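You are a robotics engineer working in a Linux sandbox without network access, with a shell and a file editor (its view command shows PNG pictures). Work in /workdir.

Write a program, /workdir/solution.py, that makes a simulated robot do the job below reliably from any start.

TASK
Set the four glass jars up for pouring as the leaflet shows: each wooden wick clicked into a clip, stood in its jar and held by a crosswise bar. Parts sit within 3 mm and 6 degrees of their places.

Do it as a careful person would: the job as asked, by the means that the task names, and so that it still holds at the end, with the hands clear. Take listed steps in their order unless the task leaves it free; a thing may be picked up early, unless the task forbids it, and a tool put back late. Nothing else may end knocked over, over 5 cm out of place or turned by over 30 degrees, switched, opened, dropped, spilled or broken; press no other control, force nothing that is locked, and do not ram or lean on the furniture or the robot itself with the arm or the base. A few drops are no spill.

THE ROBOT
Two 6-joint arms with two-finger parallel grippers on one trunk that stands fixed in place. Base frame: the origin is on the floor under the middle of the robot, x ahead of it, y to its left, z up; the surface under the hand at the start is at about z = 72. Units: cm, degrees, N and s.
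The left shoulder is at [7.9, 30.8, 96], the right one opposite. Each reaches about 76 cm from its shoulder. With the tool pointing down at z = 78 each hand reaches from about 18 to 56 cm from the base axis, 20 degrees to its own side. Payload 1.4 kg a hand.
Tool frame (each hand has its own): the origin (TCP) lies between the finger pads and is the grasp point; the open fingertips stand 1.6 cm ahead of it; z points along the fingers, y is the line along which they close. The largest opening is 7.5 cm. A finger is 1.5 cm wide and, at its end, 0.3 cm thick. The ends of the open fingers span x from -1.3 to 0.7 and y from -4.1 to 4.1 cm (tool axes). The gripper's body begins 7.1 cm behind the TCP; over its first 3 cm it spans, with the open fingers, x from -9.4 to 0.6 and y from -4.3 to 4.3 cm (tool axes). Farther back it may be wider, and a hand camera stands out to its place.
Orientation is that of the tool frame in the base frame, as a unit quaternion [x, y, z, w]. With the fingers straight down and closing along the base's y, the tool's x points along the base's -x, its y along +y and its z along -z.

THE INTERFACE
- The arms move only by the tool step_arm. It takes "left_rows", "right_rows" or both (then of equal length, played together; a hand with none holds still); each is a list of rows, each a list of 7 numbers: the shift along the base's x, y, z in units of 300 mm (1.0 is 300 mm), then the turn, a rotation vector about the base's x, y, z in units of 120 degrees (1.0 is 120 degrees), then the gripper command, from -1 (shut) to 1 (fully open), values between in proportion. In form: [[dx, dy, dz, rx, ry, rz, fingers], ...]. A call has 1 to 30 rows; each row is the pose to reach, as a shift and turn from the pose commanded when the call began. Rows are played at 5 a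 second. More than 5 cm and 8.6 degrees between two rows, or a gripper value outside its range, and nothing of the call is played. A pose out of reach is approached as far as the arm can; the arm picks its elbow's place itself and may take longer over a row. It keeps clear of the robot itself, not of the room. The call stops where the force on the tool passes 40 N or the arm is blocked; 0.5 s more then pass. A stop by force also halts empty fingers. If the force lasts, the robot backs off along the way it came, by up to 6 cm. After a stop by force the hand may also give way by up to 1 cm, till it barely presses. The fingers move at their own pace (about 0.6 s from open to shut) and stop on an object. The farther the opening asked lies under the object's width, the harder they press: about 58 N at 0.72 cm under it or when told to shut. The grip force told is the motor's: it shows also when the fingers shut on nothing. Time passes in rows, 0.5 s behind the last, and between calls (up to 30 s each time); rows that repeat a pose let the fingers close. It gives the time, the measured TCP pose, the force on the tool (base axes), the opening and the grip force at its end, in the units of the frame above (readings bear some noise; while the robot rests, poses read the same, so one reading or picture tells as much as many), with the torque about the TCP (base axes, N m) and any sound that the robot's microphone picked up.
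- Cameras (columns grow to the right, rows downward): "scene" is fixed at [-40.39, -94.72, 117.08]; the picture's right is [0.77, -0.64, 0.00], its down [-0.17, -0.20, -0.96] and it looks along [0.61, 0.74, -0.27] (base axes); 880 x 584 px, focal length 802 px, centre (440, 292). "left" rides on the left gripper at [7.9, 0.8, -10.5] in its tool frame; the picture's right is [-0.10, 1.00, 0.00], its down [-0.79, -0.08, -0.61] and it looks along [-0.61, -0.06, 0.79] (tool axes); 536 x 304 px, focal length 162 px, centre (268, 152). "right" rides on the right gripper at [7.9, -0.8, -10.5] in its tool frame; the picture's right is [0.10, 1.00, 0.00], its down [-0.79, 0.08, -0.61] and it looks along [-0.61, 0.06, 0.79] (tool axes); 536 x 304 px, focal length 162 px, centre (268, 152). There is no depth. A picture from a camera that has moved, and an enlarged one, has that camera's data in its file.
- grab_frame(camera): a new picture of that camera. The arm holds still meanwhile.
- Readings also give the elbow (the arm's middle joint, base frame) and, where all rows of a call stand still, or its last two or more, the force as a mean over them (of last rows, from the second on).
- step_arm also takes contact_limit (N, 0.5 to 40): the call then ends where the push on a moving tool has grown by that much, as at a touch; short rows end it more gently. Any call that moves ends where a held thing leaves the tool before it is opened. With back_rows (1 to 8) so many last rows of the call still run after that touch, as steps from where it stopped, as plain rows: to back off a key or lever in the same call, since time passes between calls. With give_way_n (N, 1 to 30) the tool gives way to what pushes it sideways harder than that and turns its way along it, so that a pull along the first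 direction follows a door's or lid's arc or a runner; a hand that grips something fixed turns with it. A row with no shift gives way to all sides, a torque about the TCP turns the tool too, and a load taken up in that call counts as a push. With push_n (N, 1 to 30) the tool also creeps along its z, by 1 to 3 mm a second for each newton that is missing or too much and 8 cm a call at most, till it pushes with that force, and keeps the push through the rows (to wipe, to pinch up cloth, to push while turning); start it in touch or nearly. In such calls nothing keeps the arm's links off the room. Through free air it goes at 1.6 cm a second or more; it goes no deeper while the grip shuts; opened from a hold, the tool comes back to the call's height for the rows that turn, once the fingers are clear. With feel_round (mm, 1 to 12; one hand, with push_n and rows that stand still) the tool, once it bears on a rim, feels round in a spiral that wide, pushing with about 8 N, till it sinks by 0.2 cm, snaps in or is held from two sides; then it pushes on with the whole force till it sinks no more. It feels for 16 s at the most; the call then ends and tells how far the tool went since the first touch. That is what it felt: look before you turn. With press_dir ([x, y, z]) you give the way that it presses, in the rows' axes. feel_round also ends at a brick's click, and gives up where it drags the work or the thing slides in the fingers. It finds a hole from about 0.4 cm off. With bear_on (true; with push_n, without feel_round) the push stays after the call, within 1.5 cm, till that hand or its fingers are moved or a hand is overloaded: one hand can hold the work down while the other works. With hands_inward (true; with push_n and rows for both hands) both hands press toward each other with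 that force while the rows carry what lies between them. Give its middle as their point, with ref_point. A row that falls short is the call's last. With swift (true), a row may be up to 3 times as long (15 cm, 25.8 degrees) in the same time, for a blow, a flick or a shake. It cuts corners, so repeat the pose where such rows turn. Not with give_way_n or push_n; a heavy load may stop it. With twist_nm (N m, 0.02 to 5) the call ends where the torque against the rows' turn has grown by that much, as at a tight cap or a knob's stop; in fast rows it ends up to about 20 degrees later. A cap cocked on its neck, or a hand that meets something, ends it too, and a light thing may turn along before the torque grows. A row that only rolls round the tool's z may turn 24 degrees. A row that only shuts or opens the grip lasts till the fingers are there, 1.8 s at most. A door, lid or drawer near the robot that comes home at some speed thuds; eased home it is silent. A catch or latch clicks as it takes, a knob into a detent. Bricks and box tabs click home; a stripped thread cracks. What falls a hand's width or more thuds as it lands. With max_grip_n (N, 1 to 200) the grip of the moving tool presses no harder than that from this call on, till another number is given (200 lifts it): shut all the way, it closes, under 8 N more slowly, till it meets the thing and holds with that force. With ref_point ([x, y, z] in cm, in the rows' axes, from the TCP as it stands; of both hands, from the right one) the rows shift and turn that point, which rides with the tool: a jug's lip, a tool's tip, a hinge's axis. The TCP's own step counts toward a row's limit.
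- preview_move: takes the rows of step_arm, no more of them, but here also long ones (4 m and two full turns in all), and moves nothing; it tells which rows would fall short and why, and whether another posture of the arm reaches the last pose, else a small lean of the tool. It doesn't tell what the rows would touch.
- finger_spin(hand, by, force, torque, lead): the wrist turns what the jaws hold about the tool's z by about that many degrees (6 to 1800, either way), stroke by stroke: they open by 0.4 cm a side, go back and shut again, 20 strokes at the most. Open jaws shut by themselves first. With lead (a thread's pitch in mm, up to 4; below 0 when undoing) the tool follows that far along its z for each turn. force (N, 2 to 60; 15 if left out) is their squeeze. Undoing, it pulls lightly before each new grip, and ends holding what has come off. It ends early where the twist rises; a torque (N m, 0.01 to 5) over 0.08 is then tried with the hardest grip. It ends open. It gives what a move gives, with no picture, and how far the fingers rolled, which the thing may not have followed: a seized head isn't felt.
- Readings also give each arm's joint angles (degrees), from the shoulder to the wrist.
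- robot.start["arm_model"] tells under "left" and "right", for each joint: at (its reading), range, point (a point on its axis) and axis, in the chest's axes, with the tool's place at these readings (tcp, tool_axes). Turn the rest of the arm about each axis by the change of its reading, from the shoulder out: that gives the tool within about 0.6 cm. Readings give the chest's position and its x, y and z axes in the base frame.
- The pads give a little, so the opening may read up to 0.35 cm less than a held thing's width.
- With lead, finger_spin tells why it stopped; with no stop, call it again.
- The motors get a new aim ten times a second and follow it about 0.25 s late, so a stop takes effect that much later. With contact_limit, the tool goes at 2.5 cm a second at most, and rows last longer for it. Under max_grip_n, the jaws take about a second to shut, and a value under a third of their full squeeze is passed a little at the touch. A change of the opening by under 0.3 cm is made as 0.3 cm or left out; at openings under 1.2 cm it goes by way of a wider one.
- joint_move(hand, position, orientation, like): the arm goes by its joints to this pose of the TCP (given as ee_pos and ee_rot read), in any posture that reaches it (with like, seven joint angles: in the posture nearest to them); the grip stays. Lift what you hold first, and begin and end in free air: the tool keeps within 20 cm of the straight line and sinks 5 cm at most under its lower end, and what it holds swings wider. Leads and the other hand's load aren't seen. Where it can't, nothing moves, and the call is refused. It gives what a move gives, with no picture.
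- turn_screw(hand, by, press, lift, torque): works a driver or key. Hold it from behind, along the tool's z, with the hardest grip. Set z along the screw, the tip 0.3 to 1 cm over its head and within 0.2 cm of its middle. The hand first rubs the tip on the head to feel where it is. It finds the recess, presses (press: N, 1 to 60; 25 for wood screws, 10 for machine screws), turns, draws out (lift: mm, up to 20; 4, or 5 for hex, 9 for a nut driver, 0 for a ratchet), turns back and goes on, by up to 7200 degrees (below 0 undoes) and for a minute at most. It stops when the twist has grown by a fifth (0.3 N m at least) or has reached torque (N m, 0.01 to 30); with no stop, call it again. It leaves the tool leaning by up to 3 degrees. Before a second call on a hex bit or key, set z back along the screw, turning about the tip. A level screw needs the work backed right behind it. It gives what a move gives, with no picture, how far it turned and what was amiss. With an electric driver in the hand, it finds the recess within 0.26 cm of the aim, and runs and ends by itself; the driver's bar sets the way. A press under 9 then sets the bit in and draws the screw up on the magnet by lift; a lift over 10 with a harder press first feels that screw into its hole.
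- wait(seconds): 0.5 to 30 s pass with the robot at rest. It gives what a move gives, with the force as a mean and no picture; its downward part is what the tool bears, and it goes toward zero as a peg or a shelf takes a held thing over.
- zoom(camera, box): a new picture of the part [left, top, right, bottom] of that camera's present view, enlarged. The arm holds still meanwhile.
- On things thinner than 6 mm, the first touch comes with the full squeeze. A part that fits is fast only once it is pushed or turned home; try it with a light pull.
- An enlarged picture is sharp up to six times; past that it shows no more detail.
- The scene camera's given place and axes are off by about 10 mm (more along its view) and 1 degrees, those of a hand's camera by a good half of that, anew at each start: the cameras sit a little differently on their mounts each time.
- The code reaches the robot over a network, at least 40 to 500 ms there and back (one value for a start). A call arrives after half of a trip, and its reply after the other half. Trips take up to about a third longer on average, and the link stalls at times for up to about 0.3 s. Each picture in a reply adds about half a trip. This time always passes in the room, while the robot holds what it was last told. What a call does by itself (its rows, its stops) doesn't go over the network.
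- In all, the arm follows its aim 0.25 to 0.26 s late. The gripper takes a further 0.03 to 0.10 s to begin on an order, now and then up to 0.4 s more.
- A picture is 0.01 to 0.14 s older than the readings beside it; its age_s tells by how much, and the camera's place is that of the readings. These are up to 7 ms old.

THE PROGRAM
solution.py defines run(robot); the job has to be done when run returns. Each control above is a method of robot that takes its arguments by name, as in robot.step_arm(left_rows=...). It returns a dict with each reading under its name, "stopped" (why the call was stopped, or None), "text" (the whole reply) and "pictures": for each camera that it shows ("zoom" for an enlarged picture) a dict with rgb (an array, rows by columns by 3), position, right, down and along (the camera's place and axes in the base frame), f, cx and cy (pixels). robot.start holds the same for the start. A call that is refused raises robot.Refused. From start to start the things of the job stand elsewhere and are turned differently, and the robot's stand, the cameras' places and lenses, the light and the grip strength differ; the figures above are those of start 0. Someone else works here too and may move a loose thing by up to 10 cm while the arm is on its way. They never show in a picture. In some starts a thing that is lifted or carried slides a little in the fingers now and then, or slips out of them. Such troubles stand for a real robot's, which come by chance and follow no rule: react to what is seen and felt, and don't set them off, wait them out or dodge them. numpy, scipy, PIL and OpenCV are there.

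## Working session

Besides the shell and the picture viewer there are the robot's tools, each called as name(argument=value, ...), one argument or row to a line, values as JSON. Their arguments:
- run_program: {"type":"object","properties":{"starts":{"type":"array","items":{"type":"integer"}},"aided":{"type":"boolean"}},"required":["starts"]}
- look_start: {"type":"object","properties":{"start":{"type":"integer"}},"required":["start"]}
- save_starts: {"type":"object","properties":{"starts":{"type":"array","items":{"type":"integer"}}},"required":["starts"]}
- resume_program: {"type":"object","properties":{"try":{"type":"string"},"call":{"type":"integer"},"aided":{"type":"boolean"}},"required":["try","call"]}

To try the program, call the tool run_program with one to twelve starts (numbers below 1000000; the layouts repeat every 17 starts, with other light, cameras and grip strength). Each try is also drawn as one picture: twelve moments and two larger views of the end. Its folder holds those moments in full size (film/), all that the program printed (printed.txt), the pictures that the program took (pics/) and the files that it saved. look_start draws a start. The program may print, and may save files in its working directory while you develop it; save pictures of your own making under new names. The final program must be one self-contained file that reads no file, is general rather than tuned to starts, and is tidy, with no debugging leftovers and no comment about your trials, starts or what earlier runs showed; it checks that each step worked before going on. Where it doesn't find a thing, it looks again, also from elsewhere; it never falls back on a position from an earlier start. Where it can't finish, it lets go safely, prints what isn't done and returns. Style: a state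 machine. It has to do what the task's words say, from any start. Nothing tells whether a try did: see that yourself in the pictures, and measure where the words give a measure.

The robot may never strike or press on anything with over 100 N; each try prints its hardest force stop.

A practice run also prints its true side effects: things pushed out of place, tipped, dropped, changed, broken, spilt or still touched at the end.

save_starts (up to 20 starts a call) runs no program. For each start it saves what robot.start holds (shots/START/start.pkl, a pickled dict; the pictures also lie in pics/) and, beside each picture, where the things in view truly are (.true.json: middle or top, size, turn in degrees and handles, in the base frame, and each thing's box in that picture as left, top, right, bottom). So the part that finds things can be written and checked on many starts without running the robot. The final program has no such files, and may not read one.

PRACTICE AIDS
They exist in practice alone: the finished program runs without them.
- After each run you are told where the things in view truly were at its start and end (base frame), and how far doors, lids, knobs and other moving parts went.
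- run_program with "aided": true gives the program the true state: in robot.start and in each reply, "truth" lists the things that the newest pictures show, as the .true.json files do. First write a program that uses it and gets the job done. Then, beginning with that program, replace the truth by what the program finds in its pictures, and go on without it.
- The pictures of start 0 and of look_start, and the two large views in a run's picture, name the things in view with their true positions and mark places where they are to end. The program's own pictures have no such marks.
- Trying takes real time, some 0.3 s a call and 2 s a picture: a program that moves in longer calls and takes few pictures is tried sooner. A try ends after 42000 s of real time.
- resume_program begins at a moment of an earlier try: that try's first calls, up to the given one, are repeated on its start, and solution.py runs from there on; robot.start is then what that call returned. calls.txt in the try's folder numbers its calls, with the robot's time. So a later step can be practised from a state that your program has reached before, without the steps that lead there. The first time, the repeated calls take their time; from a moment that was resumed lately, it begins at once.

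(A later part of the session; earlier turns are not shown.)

```bash
cd /workdir && cat src/models.py src/hand.py
```

```text
TABLE = 72.0
MAT = 0.8


class Jar(Shape):
    """A glass from some height up. Only its outline and the near halves of its mouth and floor show well."""
    RADIUS, HEIGHT, FLOOR, BED = 2.8, 6.8, 0.45, 0.52

    def __init__(self, low=0.0):
        super().__init__(0.3, 0.14, (0, 0, self.HEIGHT))
        for z, radius in ((self.HEIGHT, self.RADIUS), (self.HEIGHT, 2.5), (self.FLOOR, 2.5), (0.25, self.RADIUS)):
            self.add(*circle(0, 0, z, radius, 48))
        self.halves, self.low = np.repeat([-1, 1, 1, 1], 48), low
        self.corners = np.vstack([circle(0, 0, z, 2.9, 12)[0] for z in (0, self.HEIGHT)])

    def outline(self, eye):
        seen = np.sum((eye - self.points)[:, :2] * self.points[:, :2], 1) * self.halves > -4
        seen &= self.points[:, 2] > self.low
        parts = [(self.points[seen], self.tangents[seen])]
        toward = math.atan2(eye[1], eye[0])
        aside = math.acos(min(1.0, self.RADIUS / max(np.hypot(*eye[:2]), 1e-6)))
        for angle in (toward - aside, toward + aside) if aside > 0.3 else ():
            x, y = self.RADIUS * math.cos(angle), self.RADIUS * math.sin(angle)
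            parts.append(segment((x, y, self.low + 0.3), (x, y, 6.6), 0.35))
        return np.vstack([p[0] for p in parts]), np.vstack([p[1] for p in parts])


class Jig(Shape):
    """The board, x along its row of pockets, with jars in the filled ones."""
    POCKETS = 8.2 * np.array([-1.5, -0.5, 0.5, 1.5])
    TOP, FLOOR = 2.8, 1.03
    JAR = Jar(TOP - FLOOR)

    def __init__(self, filled=()):
        super().__init__(0.8, 0.25, (0, 0, self.TOP))
        self.filled = filled
        self.loop(rectangle(-17.2, 17.2, -5, 5, self.TOP))
        self.loop(rectangle(-17.2, 17.2, -5, 5, 0.3))
        self.block(cuboid(-17.2, 17.2, -5, 5, 0.3, 2.7))
        for k, x in enumerate(self.POCKETS):
            self.add(*circle(x, 0, 2.7, 2.84, 40))
            if k in filled:
                self.block(np.vstack([circle(x, 0, z, 2.8, 12)[0] for z in (self.TOP, self.FLOOR + Jar.HEIGHT)]))

    def outline(self, eye):
        parts = [super().outline(eye)]
        for k, x in enumerate(self.POCKETS):
            if k in self.filled:
                points, tangents = self.JAR.outline(eye - (x, 0, self.FLOOR))
                points, seen = points + (x, 0, self.FLOOR), np.arange(len(points)) % 2 == 0
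            else:
                points, tangents = circle(x, 0, self.FLOOR + 0.07, 2.78, 30)
                mouth = points + (eye - points) * (self.TOP - self.FLOOR) / (eye[2] - self.FLOOR)
                seen = np.hypot(mouth[:, 0] - x, mouth[:, 1]) < 2.74
            parts.append((points[seen], tangents[seen]))
        return np.vstack([p[0] for p in parts]), np.vstack([p[1] for p in parts])


class Kit(Shape):
    """The mat with the wick rack on its far edge; the origin lies under the rack's middle."""
    SLOTS = np.array([8.1, 2.7, -2.7, -8.1])
    NEAR, FAR, SIDE, TOP = -19.55, 1.5, 11.14, 3.25
    MIDDLE = (-11.5, 0.0, 0.0)

    def __init__(self):
        super().__init__(0.7, 0.25, (0, 0, MAT))
        for z in (MAT, self.TOP):
            self.loop(rectangle(-1.62, 1.62, -10.82, 10.82, z))
        self.block(cuboid(-1.62, 1.62, -10.82, 10.82, MAT, self.TOP))
        for y in (-10.82, -5.4, 0, 5.4, 10.82):
            self.edge((-1.62, y, MAT), (-1.62, y, self.TOP), 0.5)
            if abs(y) < 6:
                self.edge((-1.62, y, self.TOP), (1.62, y, self.TOP), 0.5)
        for z in (0.1, 0.7):
            self.loop(rectangle(self.NEAR, self.FAR, -self.SIDE, self.SIDE, z))
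        self.block(cuboid(self.NEAR, self.FAR, -self.SIDE, self.SIDE, 0.1, 0.7))


class Wick(Shape):
    """The wooden strip from some height up; it stands upright with its width along x."""
    LENGTH, HALF, THIN = 9.5, 0.65, 0.06

    def __init__(self, low=0.0):
        super().__init__(0.2, 0.05, (0, 0, (low + self.LENGTH) / 2))
        corners = rectangle(-self.HALF, self.HALF, -self.THIN, self.THIN, low)
        for x, y, z in corners:
            self.edge((x, y, z), (x, y, self.LENGTH), 0.25)
        self.loop(rectangle(-self.HALF, self.HALF, -self.THIN, self.THIN, self.LENGTH), 0.12)
        if not low:
            self.loop(corners, 0.12)
        self.block(cuboid(-self.HALF, self.HALF, -self.THIN, self.THIN, low, self.LENGTH))


class Clip(Shape):
    """A plate with two fins that flare at the top; the slit runs along x."""
    BASE, REST = 0.1, 0.2

    def __init__(self):
        super().__init__(0.15, 0.06, (0, 0, 0.3))
        self.loop(rectangle(-1.1, 1.1, -0.9, 0.9, self.BASE), 0.1)
        self.block(cuboid(-1.1, 1.1, -0.9, 0.9, 0, self.BASE))
        section = [(0.064, 0), (0.064, 0.626), (0.29, 1.225), (0.427, 1.217), (0.192, 0.796), (0.192, 0)]
        for side in (-1, 1):
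            ends = [np.array([(x, side * y, self.BASE + z) for y, z in section]) for x in (-0.758, 0.758)]
            self.block(np.vstack([end[[0, 1, 4, 5]] for end in ends]))
            self.block(np.vstack([end[1:5] for end in ends]))
            for a, b in zip(*ends):
                self.edge(a, b)
            for end in ends:
                self.loop(end)


class Stalk(Clip):
    """A wick that is clicked into its clip."""
    HEIGHT = Clip.BASE + Wick.LENGTH

    def __init__(self):
        super().__init__()
        wick = Wick(0.7)
        self.add(wick.points + self.BASE * Z, wick.tangents)
        self.block(cuboid(-Wick.HALF, Wick.HALF, -Wick.THIN, Wick.THIN, self.BASE, self.HEIGHT))


class Bar(Shape):
    """A slab with a slot, on two feet; its length runs along x."""
    SLAB, TOP = 0.7, 1.6

    def __init__(self):
        super().__init__(0.25, 0.1, (0, 0, self.TOP))
        self.loop(rectangle(-3.8, 3.8, -1.1, 1.1, self.TOP))
        self.loop(rectangle(-0.783, 0.783, -0.129, 0.129, self.TOP), 0.13)
        self.loop(rectangle(-1.12, 1.12, -0.5, 0.5, self.SLAB))
        self.block(cuboid(-3.8, 3.8, -1.1, 1.1, self.SLAB, self.TOP))
        foot = [(3.8, self.TOP), (3.8, 0), (2.99, 0), (2.72, 0.35), (2.72, self.SLAB)]
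        for y in (-1.1, 1.1):
            self.edge((-2.72, y, self.SLAB), (2.72, y, self.SLAB))
        for side in (-1, 1):
            faces = [np.array([(side * x, y, z) for x, z in foot]) for y in (-1.1, 1.1)]
            self.block(np.vstack(faces))
            for face in faces:
                for a, b in zip(face, face[1:]):
                    self.edge(a, b)
            for i in (1, 2):
                self.edge(faces[0][i], faces[1][i])


class Threaded(Stalk):
    """A clipped wick under the bar that holds it."""

    def __init__(self):
        super().__init__()
        rim = Jar.HEIGHT - Jar.BED
        self.block(cuboid(-3.8, 3.8, -1.1, 1.1, rim, rim + Bar.TOP - Bar.SLAB))


class Fingers(Shape):
    """The fingers' outlines as their own camera sees them, in the tool frame less an origin."""

    def __init__(self, width, origin):
        super().__init__(0.12)
        outer = [(0.65, 0.22, 1.46), (0.65, 0.29, 1.16), (0.65, 0.70, -1.19), (0.65, 2.44, -5.34)]
        inner = [(-0.57, 0, 1.46), (-1.33, 0, 0.66), (-1.73, 0, 0.16), (-2.42, 0, -0.84), (-4.0, 0, -3.34)]
        tip = [(0.65, 0.03, 1.59), (0.65, 0.15, 1.59)]
        for side in (-1, 1):
            for line, step in ((outer, None), (inner, None), (tip, 0.02)):
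                points = np.array([(x, side * (y + width / 2), z) for x, y, z in line]) - origin
                    self.edge(a, b, step)


def gripper_blocks(width):
    """The convex parts of a gripper, in its tool frame."""
    sections = [(1.62, -0.6, 0.25), (0.66, -1.4, 0.42), (-1.19, -2.7, 0.75), (-5.34, -5.4, 2.5), (-7.1, -6.6, 3.0)]
    blocks = [cuboid(-9.4, 0.65, -4.8, 4.8, -10.5, -7.0)]
    for side in (-1, 1):
        rings = [rectangle(x, 0.66, side * width / 2, side * (width / 2 + thick), z) for z, x, thick in sections]
        blocks += [np.vstack(pair) for pair in zip(rings, rings[1:])]
    return blocks


def hand_points(width):
    """Points all over a gripper, its camera and its wrist, in the tool frame."""
    points = []
    for z in (1.5, 0.6, -0.5, -1.6, -2.8, -4.2, -5.6):
        far, thick = np.interp(-z, [-1.62, 1.19, 5.34], [-0.6, -2.7, -5.4]), np.interp(-z, [-1.62, 1.19, 5.34], [0.25, 0.75, 2.5])
        points += [(x, side * (width / 2 + thick), z) for x in np.linspace(far, 0.65, 3) for side in (-1, 1)]
    points += [(x, y, z) for x in np.linspace(-9.4, 0.6, 5) for y in (-4.8, -2.4, 0, 2.4, 4.8) for z in (-7.1, -10.1)]
    points += [(x, y, -11.5) for x in (3, 5) for y in (-1.5, 1.5)]
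    points += [(x, y, z) for x in (6.4, 8.2, 10) for y in (-2.6, 0, 2.6) for z in (-9.3, -13.3)]
    return np.vstack([points] + [circle(0, 0, z, 4, 8)[0] for z in (-14, -19)])


@dataclass(eq=False)
class Grasp:
    """One way to hold a thing. A makeshift one only serves to set a fallen thing up again."""
    tool: np.ndarray            # the tool's pose in the thing's frame
    width: float
    opening: float
    cost: float = 0.0
    release: np.ndarray = None  # makeshift only: the thing's pose over the ground as it is let go


def pinch(yaw, lean, height, pad):
    """The tool's pose that has a point of a thing's axis between the fingers, pad ahead of the TCP."""
    axes = tool_axes(yaw, lean)
    return pose(axes, height * Z - pad * axes[:, 2])


def from_above(yaws, height, pad, width, opening, cost=0.0):
    return [Grasp(pinch(yaw, lean, height, pad), width, opening, cost + ((lean - 18) / 20) ** 2)
            for yaw in yaws for lean in (3, 12, 20, 28, 35)]


def bar_rolls():
    """Grasps that roll a bar most of the way from its side to its feet, or from its back to its side."""
    for side in (-1, 1):
        on_side = pose(turn(X, 90 * side), (0, side * 1.15, 1.1))
        on_back = pose(turn(X, 180), (0, 0, Bar.TOP))
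        for yaw in (0, 180):
            for lean in (0, 15, 28):
                yield Grasp(inverse(on_side) @ pinch(yaw, lean, 1.85, 0.9), 0.9, 2.6, lean / 30,
                            pose(turn(X, 30 * side), (0, 0, 0.55)))
                yield Grasp(inverse(on_back) @ pinch(yaw, lean, 1.1, 1.1), 2.2, 3.7, lean / 30,
                            pose(turn(X, 118 * side), (0, 0, 1.75)))


@dataclass(eq=False)
class Kind:
    """How one sort of thing is seen and handled. Lengths in cm, in the thing's own frame."""
    name: str
    shape: Shape
    bulk: tuple                 # half length, half width, rounding and height
    spread: tuple               # how far a pose that was seen before may be off
    step: float = 360           # how finely its turn is searched
    turns: tuple = (0, 180)     # turns about its z that leave it the same
    grasps: list = ()
    force: float = 200.0
    hover: float = 0.0          # how far over the grip the fingers are clear of it
    seat: float = 0.0           # height of its place over a pocket's floor
    entry: float = 0.0          # how far over that place it first meets something
    slants: list = ()           # poses over the ground when it leans on an edge
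    falls: list = ()            # poses over the ground when it has fallen over


JAR = Kind("jar", Jar(), (0, 0, 2.8, 6.8), (1, 1, 0.7, 2.5, 2.5, 0.01), turns=range(0, 360, 20),
           grasps=from_above(range(0, 360, 20), 5.3, 0, 5.6, 7.3), force=30, hover=4.8, entry=1.7)
WICK = Kind("wick", Wick(), (0.65, 0, 0.5, 9.5), (0.3, 0.3, 0.2, 2, 2, 3), 10,
            grasps=from_above((0, 180), 8.9, 0, 0.1, 2.4), hover=3.8)
CLIP = Kind("clip", Clip(), (1.1, 0.9, 0, 1.3), (1, 1, 0.4, 5, 5, 5), 15,
            grasps=from_above((0, 180), 1.3, 0.9, 0.8, 2.6) + from_above((90, 270), 1.3, 0.9, 1.5, 3.2),
            force=20, hover=3.0, slants=[pose(turn(axis, 25)) for axis in (X, Y)])
STALK = Kind("clipped wick", Stalk(), (0.65, 0.3, 0.5, 9.6), (1, 1, 0.3, 2, 2, 4), 15,
             grasps=from_above((0, 180), 9.0, 0, 0.1, 2.4), hover=3.8, seat=Jar.BED, entry=Jar.HEIGHT - 0.5,
             slants=[pose(turn(unit(axis), 20), 0.3 * Z) for axis in (X, Y, X + Y, X - Y)])
BAR = Kind("bar", Bar(), (3.8, 1.1, 0, 1.6), (1, 1, 0.5, 5, 5, 4), 6,
           grasps=[*from_above((0, 180), 1.25, 0.9, 2.2, 3.7), *from_above((0, 180), 1.7, 0.9, 2.2, 3.4, 1.0), *bar_rolls()],
           force=30, hover=4.6, seat=Jar.HEIGHT - Bar.SLAB, entry=3.45,
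           slants=[pose(turn(X, 22))], falls=[pose(turn(X, 90), (0, 0.8, 1.1)), pose(turn(X, 180), (0, 0, Bar.TOP))])
JIG = Kind("jig", Jig(), (17.2, 5, 0, Jig.TOP), (2, 2, 1.5, 3, 3, 3))
KIT = Kind("mat", Kit(), (1.62, 10.82, 0, Kit.TOP), (2, 2, 1.5, 3, 3, 3))


class Hand(Arm):
    """An arm with its camera, and the thing that it holds (load) by a grasp, at a pose in the tool frame (held)."""
    WRIST = (-4.3, 0.0, -24.0)

    def __init__(self, robot, side):
        super().__init__(robot, side)
        self.wide = View(robot.start["pictures"][side])
        self.mount = inverse(self.place) @ self.wide.eye
        self.shoulder = np.r_[self.chain.points[0, :2], self.chain.points[1, 2]]
        self.load, self.grasp, self.held = None, None, None

    def look(self, points=None, margin=1.0, hide=()):
        """A picture, enlarged so that it just holds the points, without the gripper and the bodies to hide."""
        eye = self.place @ self.mount
        if points is None:
            picture = self.robot.grab_frame(camera=self.side)["pictures"][self.side]
        else:
            self.wide.eye, size = eye, self.wide.size
            pixels = self.wide.project(points).reshape(-1, 2)
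            pad = margin * float(self.wide.scale(np.reshape(points, (-1, 3)).mean(0)))
            low, high = np.clip(pixels.min(0) - pad, 0, size), np.clip(pixels.max(0) + pad, 0, size)
            half = size / 2 * np.clip(np.max((high - low) / size), 1 / 6, 1)
            middle = np.clip((low + high) / 2, half, size - half)
            box = np.r_[middle - half, middle + half].tolist()
            picture = self.robot.zoom(camera=self.side, box=box)["pictures"]["zoom"]
        view = View(picture, eye)
        if hide is not None:
            for corners in [apply(self.place, block) for block in gripper_blocks(self.width)] + list(hide):
                view.hide(corners)
        return view

    def calibrate(self):
        """Find how the camera sits on the hand from the outlines of the open fingers."""
        pivot = pose(None, self.mount[:3, 3])
        shape, spread = Fingers(self.width, pivot[:3, 3]), (0.7,) * 6
        views = [self.look(apply(self.place @ pivot, shape.points), 1.0, None)]
        views += [self.look(apply(self.place, (-0.5, side * self.width / 2, 0.0)), 3.2, None) for side in (-1, 1)]
        for view in views:
            view.eye = self.mount
        fits = [track(views[:1], shape, pivot, spread, (12,), shift(x, y, 0) @ pivot)
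                for x in np.arange(-1, 1.1, 0.5) for y in np.arange(-1.5, 1.6, 0.5)]
        fits = sorted(fits, key=lambda fit: -fit.score)[:4]
        fit = best([track(views[:1], shape, pivot, spread, (8, 4, 2), fit.place) for fit in fits])
        fit = track(views, shape, pivot, spread, (4, 2, 2), fit.place)
        note('calibrate', self.side, fit.score, deg(gap(pivot, fit.place)))  #D
        if fit.score > 0.5:
            self.mount = pivot @ inverse(fit.place) @ self.mount
        return fit.score > 0.5

    def level(self, seen, height):
        """A thing seen at this pose stands upright at this height: mend the hand's pose. Gives the thing's."""
        before = self.place
        after = pose(rot(np.cross(seen[:3, 2], Z)) @ before[:3, :3], before[:3, 3])
        thing = after @ inverse(before) @ seen
        self.mend(raised(after, height - thing[2, 3]))
        return upright(*thing[:2, 3], height, heading(thing))

    def squared(self):
        """The held pose without what flat pads rule out: it can only slide and turn in their plane."""
        square = inverse(self.grasp.tool)
        return moved(square, gap(square, self.held) * (1, 0, 1, 0, 1, 0))

    def ground(self, height):
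        """The load rests at this height, so it lies that much nearer or farther along the line of sight."""
        foot, eye = self.carried[:3, 3], (self.place @ self.mount)[:3, 3]
        self.held = inverse(self.place) @ pose(None, (eye - foot) * (height - foot[2]) / (eye[2] - foot[2])) @ self.carried

    @property
    def carried(self):
        """The pose of the load."""
        return self.place @ self.held

    @property
    def hold(self):
        """The grasp as it has come out."""
        return replace(self.grasp, tool=inverse(self.held))

    def bringing(self, place):
        """The pose of the tool that puts the load at this pose."""
        return place @ inverse(self.held)

    def bearing(self, place):
        return math.degrees(math.atan2(*(place[:2, 3] - self.shoulder[:2])[::-1]))

    def aside(self, place):
        """How far a pose of the tool is turned from the way that the arm points."""
        return abs(wrap(heading(place) + 180 - self.bearing(place)))

    def stretch(self, place):
        """How far the wrist lies from the shoulder at a pose of the tool."""
        return float(np.linalg.norm(apply(place, self.WRIST) - self.shoulder))

    def strain(self, place):
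        """How awkward a pose of the tool is for the arm; infinite if it is out of reach."""
        if self.stretch(place) > 54:
            return math.inf
        q, left = self.chain.solve(place, Chain.REST)
        room = np.degrees(np.minimum(q - self.chain.limits[:, 0], self.chain.limits[:, 1] - q))
        if left > 0.05 or room.min() < 5 or room[2] < 28:
            return math.inf
        return float(np.sum((np.maximum(np.array([25, 25, 64, 25, 25, 25]) - room, 0) / 18) ** 2))
```

```bash
cd /workdir && cat src/scene.py src/sight.py src/dbg.py
```

```text
@dataclass(eq=False)
class Thing:
    kind: Kind
    place: np.ndarray
    pocket: int = None                          # the pocket at which it has been put
    done: bool = False                          # it was seen to sit there as it should
    tried: list = field(default_factory=list)   # the grasps with which something went wrong

    @property
    def corners(self):
        return apply(self.place, self.kind.shape.corners)

    @property
    def middle(self):
        return apply(self.place, self.kind.bulk[3] / 2 * Z)

    @property
    def fallen(self):
        return tilt(self.place) > 45


def distances(points, place, bulk):
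    """How far points lie from a box with rounded upright edges."""
    length, width, rounding, height = bulk
    local = apply(inverse(place), points)
    beside = np.linalg.norm(np.maximum(np.abs(local[..., :2]) - (length, width), 0), axis=-1) - rounding
    return np.hypot(np.maximum(beside, 0), np.maximum(np.abs(local[..., 2] - height / 2) - height / 2, 0))


def hull_points(kind):
    """Points all round a thing, in its own frame; the first twelve are its footprint."""
    length, width, rounding, height = kind.bulk
    ring = circle(0, 0, 0, 1, 12)[0]
    ring = ring * rounding + np.clip(ring * 1.5, -1, 1) * (length, width, 0)
    return np.vstack([ring + z * Z for z in np.linspace(0, height, 2 + int(height / 2.5))])


class Scene:
    """What is known of the things on the table."""

    def __init__(self):
        self.kit, self.jig = None, None
        self.things, self.lost, self.blocked = [], [], []

    def missing(self, kind):
        """How many things of a kind are not known to lie anywhere."""
        if kind is STALK:
            return min(self.missing(WICK), self.missing(CLIP))
        return 4 - sum(thing.kind is kind or thing.kind is STALK and kind in (WICK, CLIP) for thing in self.things)

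    def enter(self, kind, place):
        """A thing is seen at this pose. Gives it as it is known, or None if another thing takes up that room."""
        new = Thing(kind, place)
        for thing in self.things + self.lost:
            if distances(new.middle, thing.place, thing.kind.bulk) < 0.5:
                if thing.kind is kind:
                    new = thing
                    break
                if thing in self.things and (thing.kind is not JAR or thing.pocket is None):
                    return None
        if not new.done:
            new.place, new.pocket = place, self.pocket_at(place[:3, 3])
        if new not in self.things:
            self.things.append(new)
        self.lost = [thing for thing in self.lost if thing is not new]
        return new

    def loose(self, kind):
        return [thing for thing in self.things if thing.kind is kind and not thing.done]

    def at_pocket(self, kind, pocket):
        return next((thing for thing in self.things if thing.kind is kind and thing.pocket == pocket), None)

    def seated(self, kind, pocket):
        return any(thing.kind is kind and thing.pocket == pocket and thing.done for thing in self.things)

    def ready_clips(self):
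        return [clip for clip in self.loose(CLIP) if tilt(clip.place) < 4 and len(clip.tried) < 2]

    def racked(self, thing):
        return thing.kind is WICK and distances(apply(thing.place, Z), self.kit.place, KIT.bulk) == 0

    def seat(self, kind, pocket):
        """Where a thing belongs in a pocket: crosswise to the jig."""
        return self.jig.place @ upright(Jig.POCKETS[pocket], 0, Jig.FLOOR + kind.seat, 90)

    def pocket_at(self, point):
        """The pocket that a point lies over, or None."""
        return next((k for k in range(4) if apart(self.seat(JAR, k), pose(None, point)) < Jar.RADIUS), None)

    def floor(self, kind, point):
        """The height at which a thing stands at a point."""
        pocket = self.pocket_at(point)
        if pocket is not None:
            return self.seat(STALK if kind is CLIP else kind, pocket)[2, 3]
        return TABLE + Jig.TOP if self.beside_jig(point) == 0 else self.ground(point)

    def homes(self, kind):
        """The places off the table where a thing that is missed may yet stand."""
        if kind is WICK:
            return [self.kit.place @ shift(0, y, MAT) for y in Kit.SLOTS]
        return [self.seat(kind, k) for k in range(4) if kind is not CLIP and not self.at_pocket(kind, k)]

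    def inset(self, points):
        """How far inside the mat's rim points lie."""
        x, y, _ = apply(inverse(self.kit.place), points).T
        return np.minimum(np.minimum(x - Kit.NEAR, Kit.FAR - x), Kit.SIDE - np.abs(y))

    def ground(self, points):
        return TABLE + MAT * (self.inset(points) > 0)

    def beside_jig(self, point):
        """How far a point lies beside the jig."""
        return float(distances(np.r_[point[:2], TABLE], self.jig.place, JIG.bulk))

    def base_near(self, point):
        """The jig or the mat, whichever lies nearer."""
        return self.kit if -self.inset(point) < self.beside_jig(point) else self.jig

    def move_base(self, base, place):
        """The jig or the mat has been moved, with all that stands on it."""
        change = place @ inverse(base.place)
        for thing in self.things:
            if thing.pocket is not None if base is self.jig else self.inset(thing.middle) > 0:
                thing.place = change @ thing.place
        base.place = place

    def clearance(self, points, skip=()):
        """How near points come to what stands on the table, or to the leaflet behind the rack."""
        boxes = [(thing.place, thing.kind.bulk) for thing in self.things + [self.kit, self.jig] if thing not in skip]
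        boxes.append((self.kit.place @ pose(turn(Y, 15), (6, 9, 0)), (2, 24, 0, 34)))
        return min(distances(points, place, bulk).min() for place, bulk in boxes)


class Planner:
    """Weighs the ways to take and to put a thing: which hand, turned how, leaning how far."""
    RELAY = 3.0

    def __init__(self, scene, hands):
        self.scene, self.hands = scene, hands

    def effort(self, hand, place, opening, rise, skip):
        """The cost of working at this pose of the tool and coming down to it by rise."""
        points = apply(place, hand_points(opening))
        if hand.stretch(place) > 54 or np.min(points[:, 2] - self.scene.ground(points)) < 0:
            return math.inf
        room = min(self.scene.clearance(points + z * Z, skip) for z in (0, rise / 2, rise))
        if room < 0.15:
            return math.inf
        cost = hand.strain(raised(place, rise)) + 2 * max(1.2 - room, 0) ** 2
        return cost if math.isinf(cost) else (cost + hand.strain(place)) / 2

    def grasps(self, hand, thing):
        """(cost, grasp) for each way to take a thing."""
        kind, options = thing.kind, []
        for grasp in kind.grasps:
            place = thing.place @ grasp.tool
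            limit = 50 if kind is JAR and not thing.fallen else 125
            if thing.fallen == (grasp.release is not None) and place[2, 2] < -0.5 and hand.aside(place) < limit:
                options.append((grasp.cost + self.effort(hand, place, grasp.opening, kind.hover, [thing]), grasp))
        return sorted((option for option in options if option[0] < math.inf), key=lambda option: option[0])

    def putting(self, hand, kind, grasp, target, rise, skip):
        """(cost, target as turned) for the best way to put a thing there."""
        options = [(math.inf, target)]
        for yaw in kind.turns:
            place = target @ pose(turn(Z, yaw)) @ (np.eye(4) if grasp.release is None else grasp.release)
            aside = hand.aside(place @ grasp.tool)
            if aside < (70 if kind is JAR and grasp.release is None else 125):
                effort = self.effort(hand, place @ grasp.tool, grasp.width + 1, rise, skip)
                options.append((effort + (aside / 200) ** 2, place))
        return min(options, key=lambda option: option[0])

    def seating(self, hand, thing, grasp, pocket):
        """(cost, seat as turned) for putting a thing in its place at a pocket."""
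        kind = STALK if thing.kind is WICK else thing.kind
        if kind is CLIP or grasp.release is not None:
            return math.inf, None
        skip = [thing] + [other for other in self.scene.things if other.pocket == pocket]
        return self.putting(hand, kind, grasp, self.scene.seat(kind, pocket), kind.entry + 1.5, skip)

    def clicking(self, hand, wick, grasp, clips):
        """(cost, pose of the clip as turned, clip) for the best clip to click a wick into."""
        options = [(math.inf, None, None)]
        for clip in clips:
            cost, place = self.putting(hand, WICK, grasp, clip.place, 3.0, [wick, clip])
            cost += len(clip.tried) + hand.aside(place @ grasp.tool) / 120 + apart(place, self.scene.jig.place) / 20
            options.append((cost, place, clip))
        return min(options, key=lambda option: option[0])

    def righting(self, hand, thing, grasp):
        """The cost of setting a fallen thing up again by this grasp, where there is room."""
        x, y, _ = apply(self.scene.kit.place, (-12, 0, 0))
        places = [upright(x, y, TABLE + MAT, yaw) for yaw in range(0, 180, 30)]
        return min(self.putting(hand, thing.kind, grasp, place, 2.5, self.scene.things)[0] for place in places)

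    def fetching(self, things, pocket):
        """(cost, hand, thing, grasp) for the best way to get one of the things on its way to a pocket."""
        choice = (math.inf, None, None, None)
        for thing in things:
            extra = len(thing.tried) + apart(thing.place, self.scene.seat(JAR, pocket)) / 25
            for hand in self.hands:
                for cost, grasp in self.grasps(hand, thing):
                    cost += extra + 2 * thing.tried.count(grasp)
                    if cost < choice[0] and thing.fallen:
                        cost += self.righting(hand, thing, grasp)
                    elif cost < choice[0] and thing.kind is WICK:
                        cost += self.clicking(hand, thing, grasp, self.scene.ready_clips())[0]
                    if cost < choice[0]:
                        cost += min(self.seating(hand, thing, grasp, pocket)[0], self.RELAY)
                    if cost < choice[0]:
                        choice = (cost, hand, thing, grasp)
        return choice

    def spots(self, thing):
        """(cost, pose) of free and level places for a thing: on the mat, or on the table to its left."""
        scene, ring = self.scene, hull_points(thing.kind)[:12]
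        least = {BAR: 1.2, JAR: 1.5}.get(thing.kind, 0.9)
        for x, y in np.mgrid[Kit.NEAR:-4:1.5, -8:33:1.5].reshape(2, -1).T:
            for yaw in (0,) if thing.kind is JAR else range(0, 180, 30):
                place = scene.kit.place @ upright(x, y, 0, yaw)
                place[2, 3] = scene.ground(place[:3, 3])
                points = apply(place, ring)
                inset, front = scene.inset(points), apply(inverse(scene.kit.place), points)[:, 0].min()
                level = inset.min() > (1.8 if thing.kind is CLIP else 0.5) or (inset.max() < -0.9 and thing.kind is not CLIP and front > Kit.NEAR - 1.5)
                if level and all(apart(place, other) > 2.5 for other in scene.blocked):
                    room = scene.clearance(np.vstack([points, place[:3, 3]]), [thing])
                    if room > least:
                        yield 0.5 * max(least + 1.5 - room, 0) + 0.3 * (inset.min() < 0), place

    def onward(self, hand, thing, spot, pocket):
        """The cost of a hand's next step with a thing that has been set down on a spot."""
        stand_in = Thing(thing.kind, spot)
        if thing.kind is CLIP:
            return min(self.clicking(hand, None, grasp, [stand_in])[0] + grasp.cost for grasp in WICK.grasps[1:5])
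        options = self.grasps(hand, stand_in)[:3]
        return min([cost + min(self.seating(hand, stand_in, grasp, pocket)[0], 8) for cost, grasp in options] + [50])

    def relaying(self, hand, thing, grasp, pocket):
        """(cost, pose) for the best place to set a thing down so that its next step is easy."""
        kind = thing.kind
        goal = self.scene.kit.place if kind is CLIP else self.scene.seat(JAR, pocket)
        nearest = min(self.hands, key=lambda other: np.linalg.norm(goal[:3, 3] - other.shoulder))
        other = next(other for other in self.hands if other is not hand)
        taker = nearest if kind is CLIP or grasp.release is not None else other
        takes = [g.tool for g in (WICK if kind is CLIP else kind).grasps if g.release is None and g.cost < 0.3]
        release = np.eye(4) if grasp.release is None else grasp.release

        def guess(spot):
            turns = (spot[1] @ pose(turn(Z, yaw)) @ release @ grasp.tool for yaw in kind.turns)
            stretches = min(map(hand.stretch, turns)), min(taker.stretch(spot[1] @ take) for take in takes)
            return spot[0] + sum(max(stretch - 47, 0) ** 2 / 10 for stretch in stretches)

        choice = (math.inf, None)
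        for rank, (cost, spot) in enumerate(sorted(self.spots(thing), key=guess)):
            if rank > 15 and choice[0] < self.RELAY or rank > 150 and choice[0] < 50:
                break
            effort, place = self.putting(hand, kind, grasp, spot, 2.5, [thing])
            if cost + effort < choice[0]:
                cost += effort + self.onward(taker, thing, spot, pocket)
                choice = min(choice, (cost, place), key=lambda option: option[0])
        return choice


class Sight:
    """Finds the things with the hands' cameras and keeps the scene and the hands' poses true."""
    GOOD = 0.52
    THREADED = Threaded()

    def __init__(self, scene):
        self.scene = scene

    def look(self, hand, points=None, margin=1.0, hide=()):
        """A picture without the hand's load."""
        load = [apply(hand.carried, hand.load.kind.shape.corners)] if hand.load else []
        return hand.look(points, margin, load + list(hide))

    def shape_of(self, kind, place):
        """What shows of a thing at this pose."""
        scene = self.scene
        if kind is JIG:
            return Jig([thing.pocket for thing in scene.things if thing.kind is JAR and thing.pocket is not None])
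        if kind is JAR and distances(apply(place, Z), scene.jig.place, JIG.bulk) == 0:
            return Jig.JAR
        if kind is STALK and any(thing.kind is BAR and apart(thing.place, place) < 1 for thing in scene.things):
            return self.THREADED
        return kind.shape

    def discover(self, hand, kind, guess, half):
        """Search widely for the jig or the mat. Gives its pose, or None."""
        view, shape = self.look(hand), self.shape_of(kind, guess)
        yaws = range(-48, 49, 4) if kind is JIG else range(-24, 25, 4)
        fits = candidates(view, shape, guess, (3, 3, 1.5, 4, 4, 5), half, yaws, 14, 0.7)
        for fit in fits if kind is KIT else ():
            grid = np.mgrid[Kit.NEAR + 1:-2:1.0, 1 - Kit.SIDE:Kit.SIDE:1.0, MAT:1].reshape(3, -1).T
            pixels = view.project(apply(fit.place, grid))
            tones = sample(view.tone, pixels[view.shows(pixels)])
            fit.score *= min(1.0, 0.35 + np.sum(tones[:, 2] > tones[:, 0]) / max(len(tones), 100))
        fit = best(fits)
        show('discover', view, (shape, fit.place))  #D
        note('discover', kind.name, fit.score, fit.count, pz(fit.place), np.sort([f.score for f in fits])[-4:])  #D
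        return hand.level(fit.place, TABLE) if fit.score > 0.58 and tilt(fit.place) < 9 else None

    def anchor(self, hand, base, half=0.0):
        """Mend the hand's pose by the jig or the mat. False if too little of it is seen."""
        bars = [thing.corners for thing in self.scene.things if thing.kind is BAR and thing.pocket is not None]
        view, shape = self.look(hand, base.corners, 1.5, bars), self.shape_of(base.kind, base.place)
        fit = locate(view, shape, base.place, base.kind.spread, half, (-4, 0, 4))
        if fit.score < 0.62:
            fit = best([fit] + candidates(view, shape, base.place, base.kind.spread, 3.5, (-6, -3, 0, 3, 6), 8, 0.4))
        place = base.place @ inverse(fit.place) @ hand.place
        show('anchor', view, (shape, fit.place))  #D
        note('anchor', hand.side, base.kind.name, fit.score, fit.count, deg(gap(hand.place, place)), 'fix', deg(np.r_[hand.offset, hand.twist]))  #D
        if fit.score < self.GOOD or np.linalg.norm(gap(hand.place, place) / np.repeat([5, 0.16], 3)) > 1:
            return False
        hand.mend(place)
        return True

    def tie(self, hand, other):
        """The hand knows the mat and the other hand the jig: make the two agree by a picture of the jig."""
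        scene, view = self.scene, self.look(hand)
        fit = locate(view, JIG.shape, scene.jig.place, JIG.spread, 3.5, (-6, -3, 0, 3, 6))
        show('tie', view, (JIG.shape, fit.place)); note('tie', fit.score, deg(gap(scene.jig.place, fit.place)))  #D
        if fit.score > 0.6:
            place = upright(*fit.place[:2, 3], TABLE, heading(fit.place))
            between = moved(place, gap(place, scene.jig.place) / 2)
            for who, base, change in ((other, scene.jig, between @ inverse(scene.jig.place)),
                                      (hand, scene.kit, between @ inverse(place))):
                who.mend(change @ who.place)
                scene.move_base(base, change @ base.place)

    def rest(self, view, kind, fit):
        """Try whether a thing that fits badly lies in another way: flat, leaning or on its side."""
        x, y, _ = middle = apply(fit.place, kind.shape.middle)
        flat = upright(x, y, max(self.scene.floor(kind, middle) - MAT / 2, TABLE + MAT / 2), heading(fit.place))
        least = max(fit.score + 0.06, 0.62)
        rests = [np.eye(4)] * (tilt(fit.place) > 4) + [*kind.slants, *(kind.falls if kind is BAR else ())]
        for rest in rests if fit.score < 0.7 else ():
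            other = best(candidates(view, kind.shape, flat @ rest, kind.spread, 1.2, (-8, 0, 8, 172, 180, 188), 4))
            if other.score > least:
                fit, least = other, other.score
        return fit

    def flatten(self, view, kind, shape, fit):
        """A small thing's tilt and distance show poorly: have it stand flat if that fits as well."""
        height = self.scene.floor(kind, fit.place[:3, 3])
        if kind is JAR or tilt(fit.place) > (18 if kind is BAR else 8) or abs(fit.place[2, 3] - height) > 0.6:
            return fit
        flat = upright(*fit.place[:2, 3], height, heading(fit.place))
        level = track([view], shape, flat, (1, 1, 0.02, 0.5, 0.5, 5), (4, 2, 2), fit.place)
        note('  flatten', fit.score, level.score, pz(fit.place), pz(level.place))  #D
        return level if level.score > fit.score - 0.05 else fit

    def find(self, hand, thing, half=0.4, least=GOOD):
        """See a thing again, within half of where it was. False if it is not there."""
        kind, view = thing.kind, self.look(hand, thing.corners, 0.5 + half)
        shape = self.shape_of(kind, thing.place)
        fit = locate(view, shape, thing.place, kind.spread, half, (0,) if kind is JAR else (-5, 0, 5))
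        fit = self.flatten(view, kind, shape, self.rest(view, kind, fit) if half > 1 else fit)
        show('find ' + kind.name, view, (shape, fit.place))  #D
        note('find', kind.name, fit.score, fit.count, deg(gap(thing.place, fit.place)), 'at', pz(fit.place))  #D
        if fit.score > least:
            thing.place = fit.place
        return fit.score > least

    def see_load(self, hand):
        """See how the load sits in the fingers. False if it is not seen there."""
        kind, square = hand.load.kind, hand.squared()
        view = hand.look(apply(hand.carried, kind.shape.corners), 1.2)
        shape = self.shape_of(kind, hand.carried)
        spread = (0.15, 0.1, 0.15, 0.7, 1.0, 0.7) if kind in (WICK, STALK) else (0.4, 0.15, 0.4, 1.5, 3, 1.5)
        fit = track([view], shape, hand.place @ square, spread, (10, 6, 3, 2), hand.carried, hand.place)
        if fit.score < 0.62:
            slides = [shift(x, 0, z) for x in (-0.5, 0, 0.5) for z in (-0.5, 0, 0.5, 1)]
            slides += [pose(turn(Y, angle)) for angle in (-12, -8, -4, 4, 8, 12)]
            other = best([track([view], shape, hand.place @ slide @ square, spread, (10, 6, 3, 2), None, hand.place)
                          for slide in slides])
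            fit = other if other.score > fit.score + 0.04 else fit
        show('load', view, (shape, fit.place))  #D
        note('load', kind.name, fit.score, fit.count, deg(gap(hand.carried, fit.place)), 'in hand', deg(gap(inverse(hand.grasp.tool), inverse(hand.place) @ fit.place)), 'width', hand.width)  #D
        if fit.score > 0.45:
            hand.held = inverse(hand.place) @ fit.place
        return fit.score > 0.45

    def clip_on(self, hand):
        """How well a clip is seen on the foot of the held wick."""
        view = hand.look(apply(hand.carried, CLIP.shape.corners), 1.0)
        fit = best([track([view], CLIP.shape, hand.carried @ shift(x, 0, z), (0.2, 0.2, 0.2, 2, 2, 2), (8, 4, 2))
                    for x in (-0.25, 0, 0.25) for z in (-0.3, 0, 0.2)])
        show('clip on', view, (CLIP.shape, fit.place)); note('clip on', hand.load.kind.name, fit.score, deg(gap(hand.carried, fit.place)))  #D
        return fit.score

    def survey(self, hand, centre):
        """(picture, middle, half size) for each quarter of the table round a point, and for the whole."""
        parts = [(centre + (x, y, 0), (7, 10)) for x in (-6, 6) for y in (-9, 9)] + [(centre, (14, 20))]
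        shots = [(self.look(hand, middle + rectangle(-x, x, -y, y, 0), 2.8), middle, (x, y))
                 for middle, (x, y) in parts]
        for shot in shots:  #D
            show('survey', shot[0])  #D
        note('survey centre', centre)  #D
        return shots

    def spot(self, shots, kind, rest):
        """Fits of things of one kind that lie in one way; rest is their pose on the ground."""
        rough, fits, views, shape = [], [], [shot[0] for shot in shots], kind.shape
        yaws = range(0, 180 if tilt(rest) < 45 else 360, kind.step)
        for view, middle, half in shots:
            guess = upright(*middle[:2], TABLE + MAT / 2, 0) @ rest
            cell = 1.2 * max(shape.cell, 1.2 / float(view.scale(apply(guess, shape.middle))))
            rough += sweep(view, shape, guess, half, yaws, cell, 8)
        for start in sorted(rough, key=lambda fit: -fit.score)[:24]:
            middle, corners = apply(start.place, shape.middle), apply(start.place, shape.corners)
            if any(np.linalg.norm(middle - apply(f.place, shape.middle)) < 2 and f.score > 0.68 for f in fits):
                continue
            view = max(views, key=lambda v: v.shows(v.project(corners)).mean() + v.f / 1e4)
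            fit = track([view], shape, start.place, kind.spread, (7, 4, 2))
            fit = polish(view, shape, fit, start.place, kind.spread)
            if fit.score > 0.4:
                fits.append(self.flatten(view, kind, shape, self.rest(view, kind, fit)))
        return sorted((fit for fit in fits if fit.score > 0.56), key=lambda fit: -fit.score)

    def scan(self, hand, centre, kinds):
        """Enter all things of these kinds that lie round a point."""
        scene, shots = self.scene, self.survey(hand, centre)
        for kind in kinds:
            seen = []
            for rest in [np.eye(4), *kind.falls]:
                for fit in self.spot(shots, kind, rest):
                    middle = Thing(kind, fit.place).middle
                    if len(seen) < 4 and all(distances(middle, thing.place, kind.bulk) > 0.5 for thing in seen):
                        seen += filter(None, [scene.enter(kind, fit.place)])
                        note('scan', kind.name, fit.score, pz(fit.place))  #D
                if scene.missing(kind) <= 0:
                    break
            unseen = sorted(set(scene.loose(kind)) - set(seen), key=lambda t: np.linalg.norm(t.middle - centre))
            for thing in unseen[:max(-scene.missing(kind), 0)]:
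                scene.things.remove(thing)
            show('scan', shots[4][0], *[(kind.shape, t.place) for t in seen])  #D

    def visit_homes(self, hand, centre, kind):
        """Look for a missing thing in the rack or at the pockets near a point."""
        for place in self.scene.homes(kind):
            thing = Thing(kind, place)
            if self.scene.missing(kind) > 0 and apart(place, pose(None, centre)) < 14:
                if self.find(hand, thing, 1.2, 0.62):
                    self.scene.enter(kind, thing.place)

import pickle
np.set_printoptions(precision=2,suppress=True,linewidth=200)
class DBG:
    n=0; calls=0; robot=None; f=None; clock=0
def deg(g): return np.r_[g[:3],np.degrees(g[3:])]
def pz(t): return np.r_[t[:3,3],np.degrees(np.cross(Z,t[:3,2])[:2]),heading(t)]
def note(*a):
    if DBG.f is None: DBG.f=open('dbg.txt','w')
    print('[%d c%d]'%(DBG.n,DBG.calls),*[round(float(x),2) if isinstance(x,(float,np.floating)) else x for x in a],file=DBG.f,flush=True)
def pack(view): return dict(rgb=view.rgb,eye=view.eye,f=view.f,centre=view.centre,hidden=view.hidden,told=view.told)
def show(name,view,*items,keep=True):
    DBG.n+=1; im=view.rgb[:,:,::-1].copy()
    for (shape,place),col in zip(items,[(0,255,0),(255,255,0),(0,255,255),(255,0,255)]*9):
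        for u in traces(view,shape,place)[1]: cv2.circle(im,tuple(int(round(x*16)) for x in u),8,col,-1,cv2.LINE_AA,4)
    cv2.putText(im,'%d %s'%(DBG.n,name),(4,298),0,0.5,(0,255,255),1)
    cv2.imwrite('d%03d.jpg'%DBG.n,im,[1,90])
    if keep:
        d=pack(view); d['rgb']=cv2.imencode('.png',view.rgb)[1]; d['hidden']=cv2.imencode('.png',view.hidden)[1]
        with open('views.pkl','ab') as f: pickle.dump((DBG.n,name,d,[(type(s).__name__,p) for s,p in items]),f)
class Spy:
    def __init__(s,robot): s.r=robot; s.start=robot.start; s.Refused=robot.Refused; s.calls=0; s.truth=robot.start.get('truth')
    def __getattr__(s,name):
        def call(**k):
            o=getattr(s.r,name)(**k); s.calls+=1; DBG.clock=o.get('clock',DBG.clock); DBG.calls=s.calls
            if o.get('truth'): s.truth=o['truth']
            odd=[l[:200] for l in o['text'].split('\n') if l.strip() and not l.startswith(('clock','left_','right_','chest','left joints','right joints'))]
            if o['stopped'] or (odd and name not in ('zoom','grab_frame')) or [l for l in odd if 'sound' in l or 'hear' in l]: note('REPLY',name,o['stopped'],odd,[k for k in o if not k.startswith(('clock','left_','right_','chest','text','stopped','pictures','truth'))])
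            return o
        return call
```

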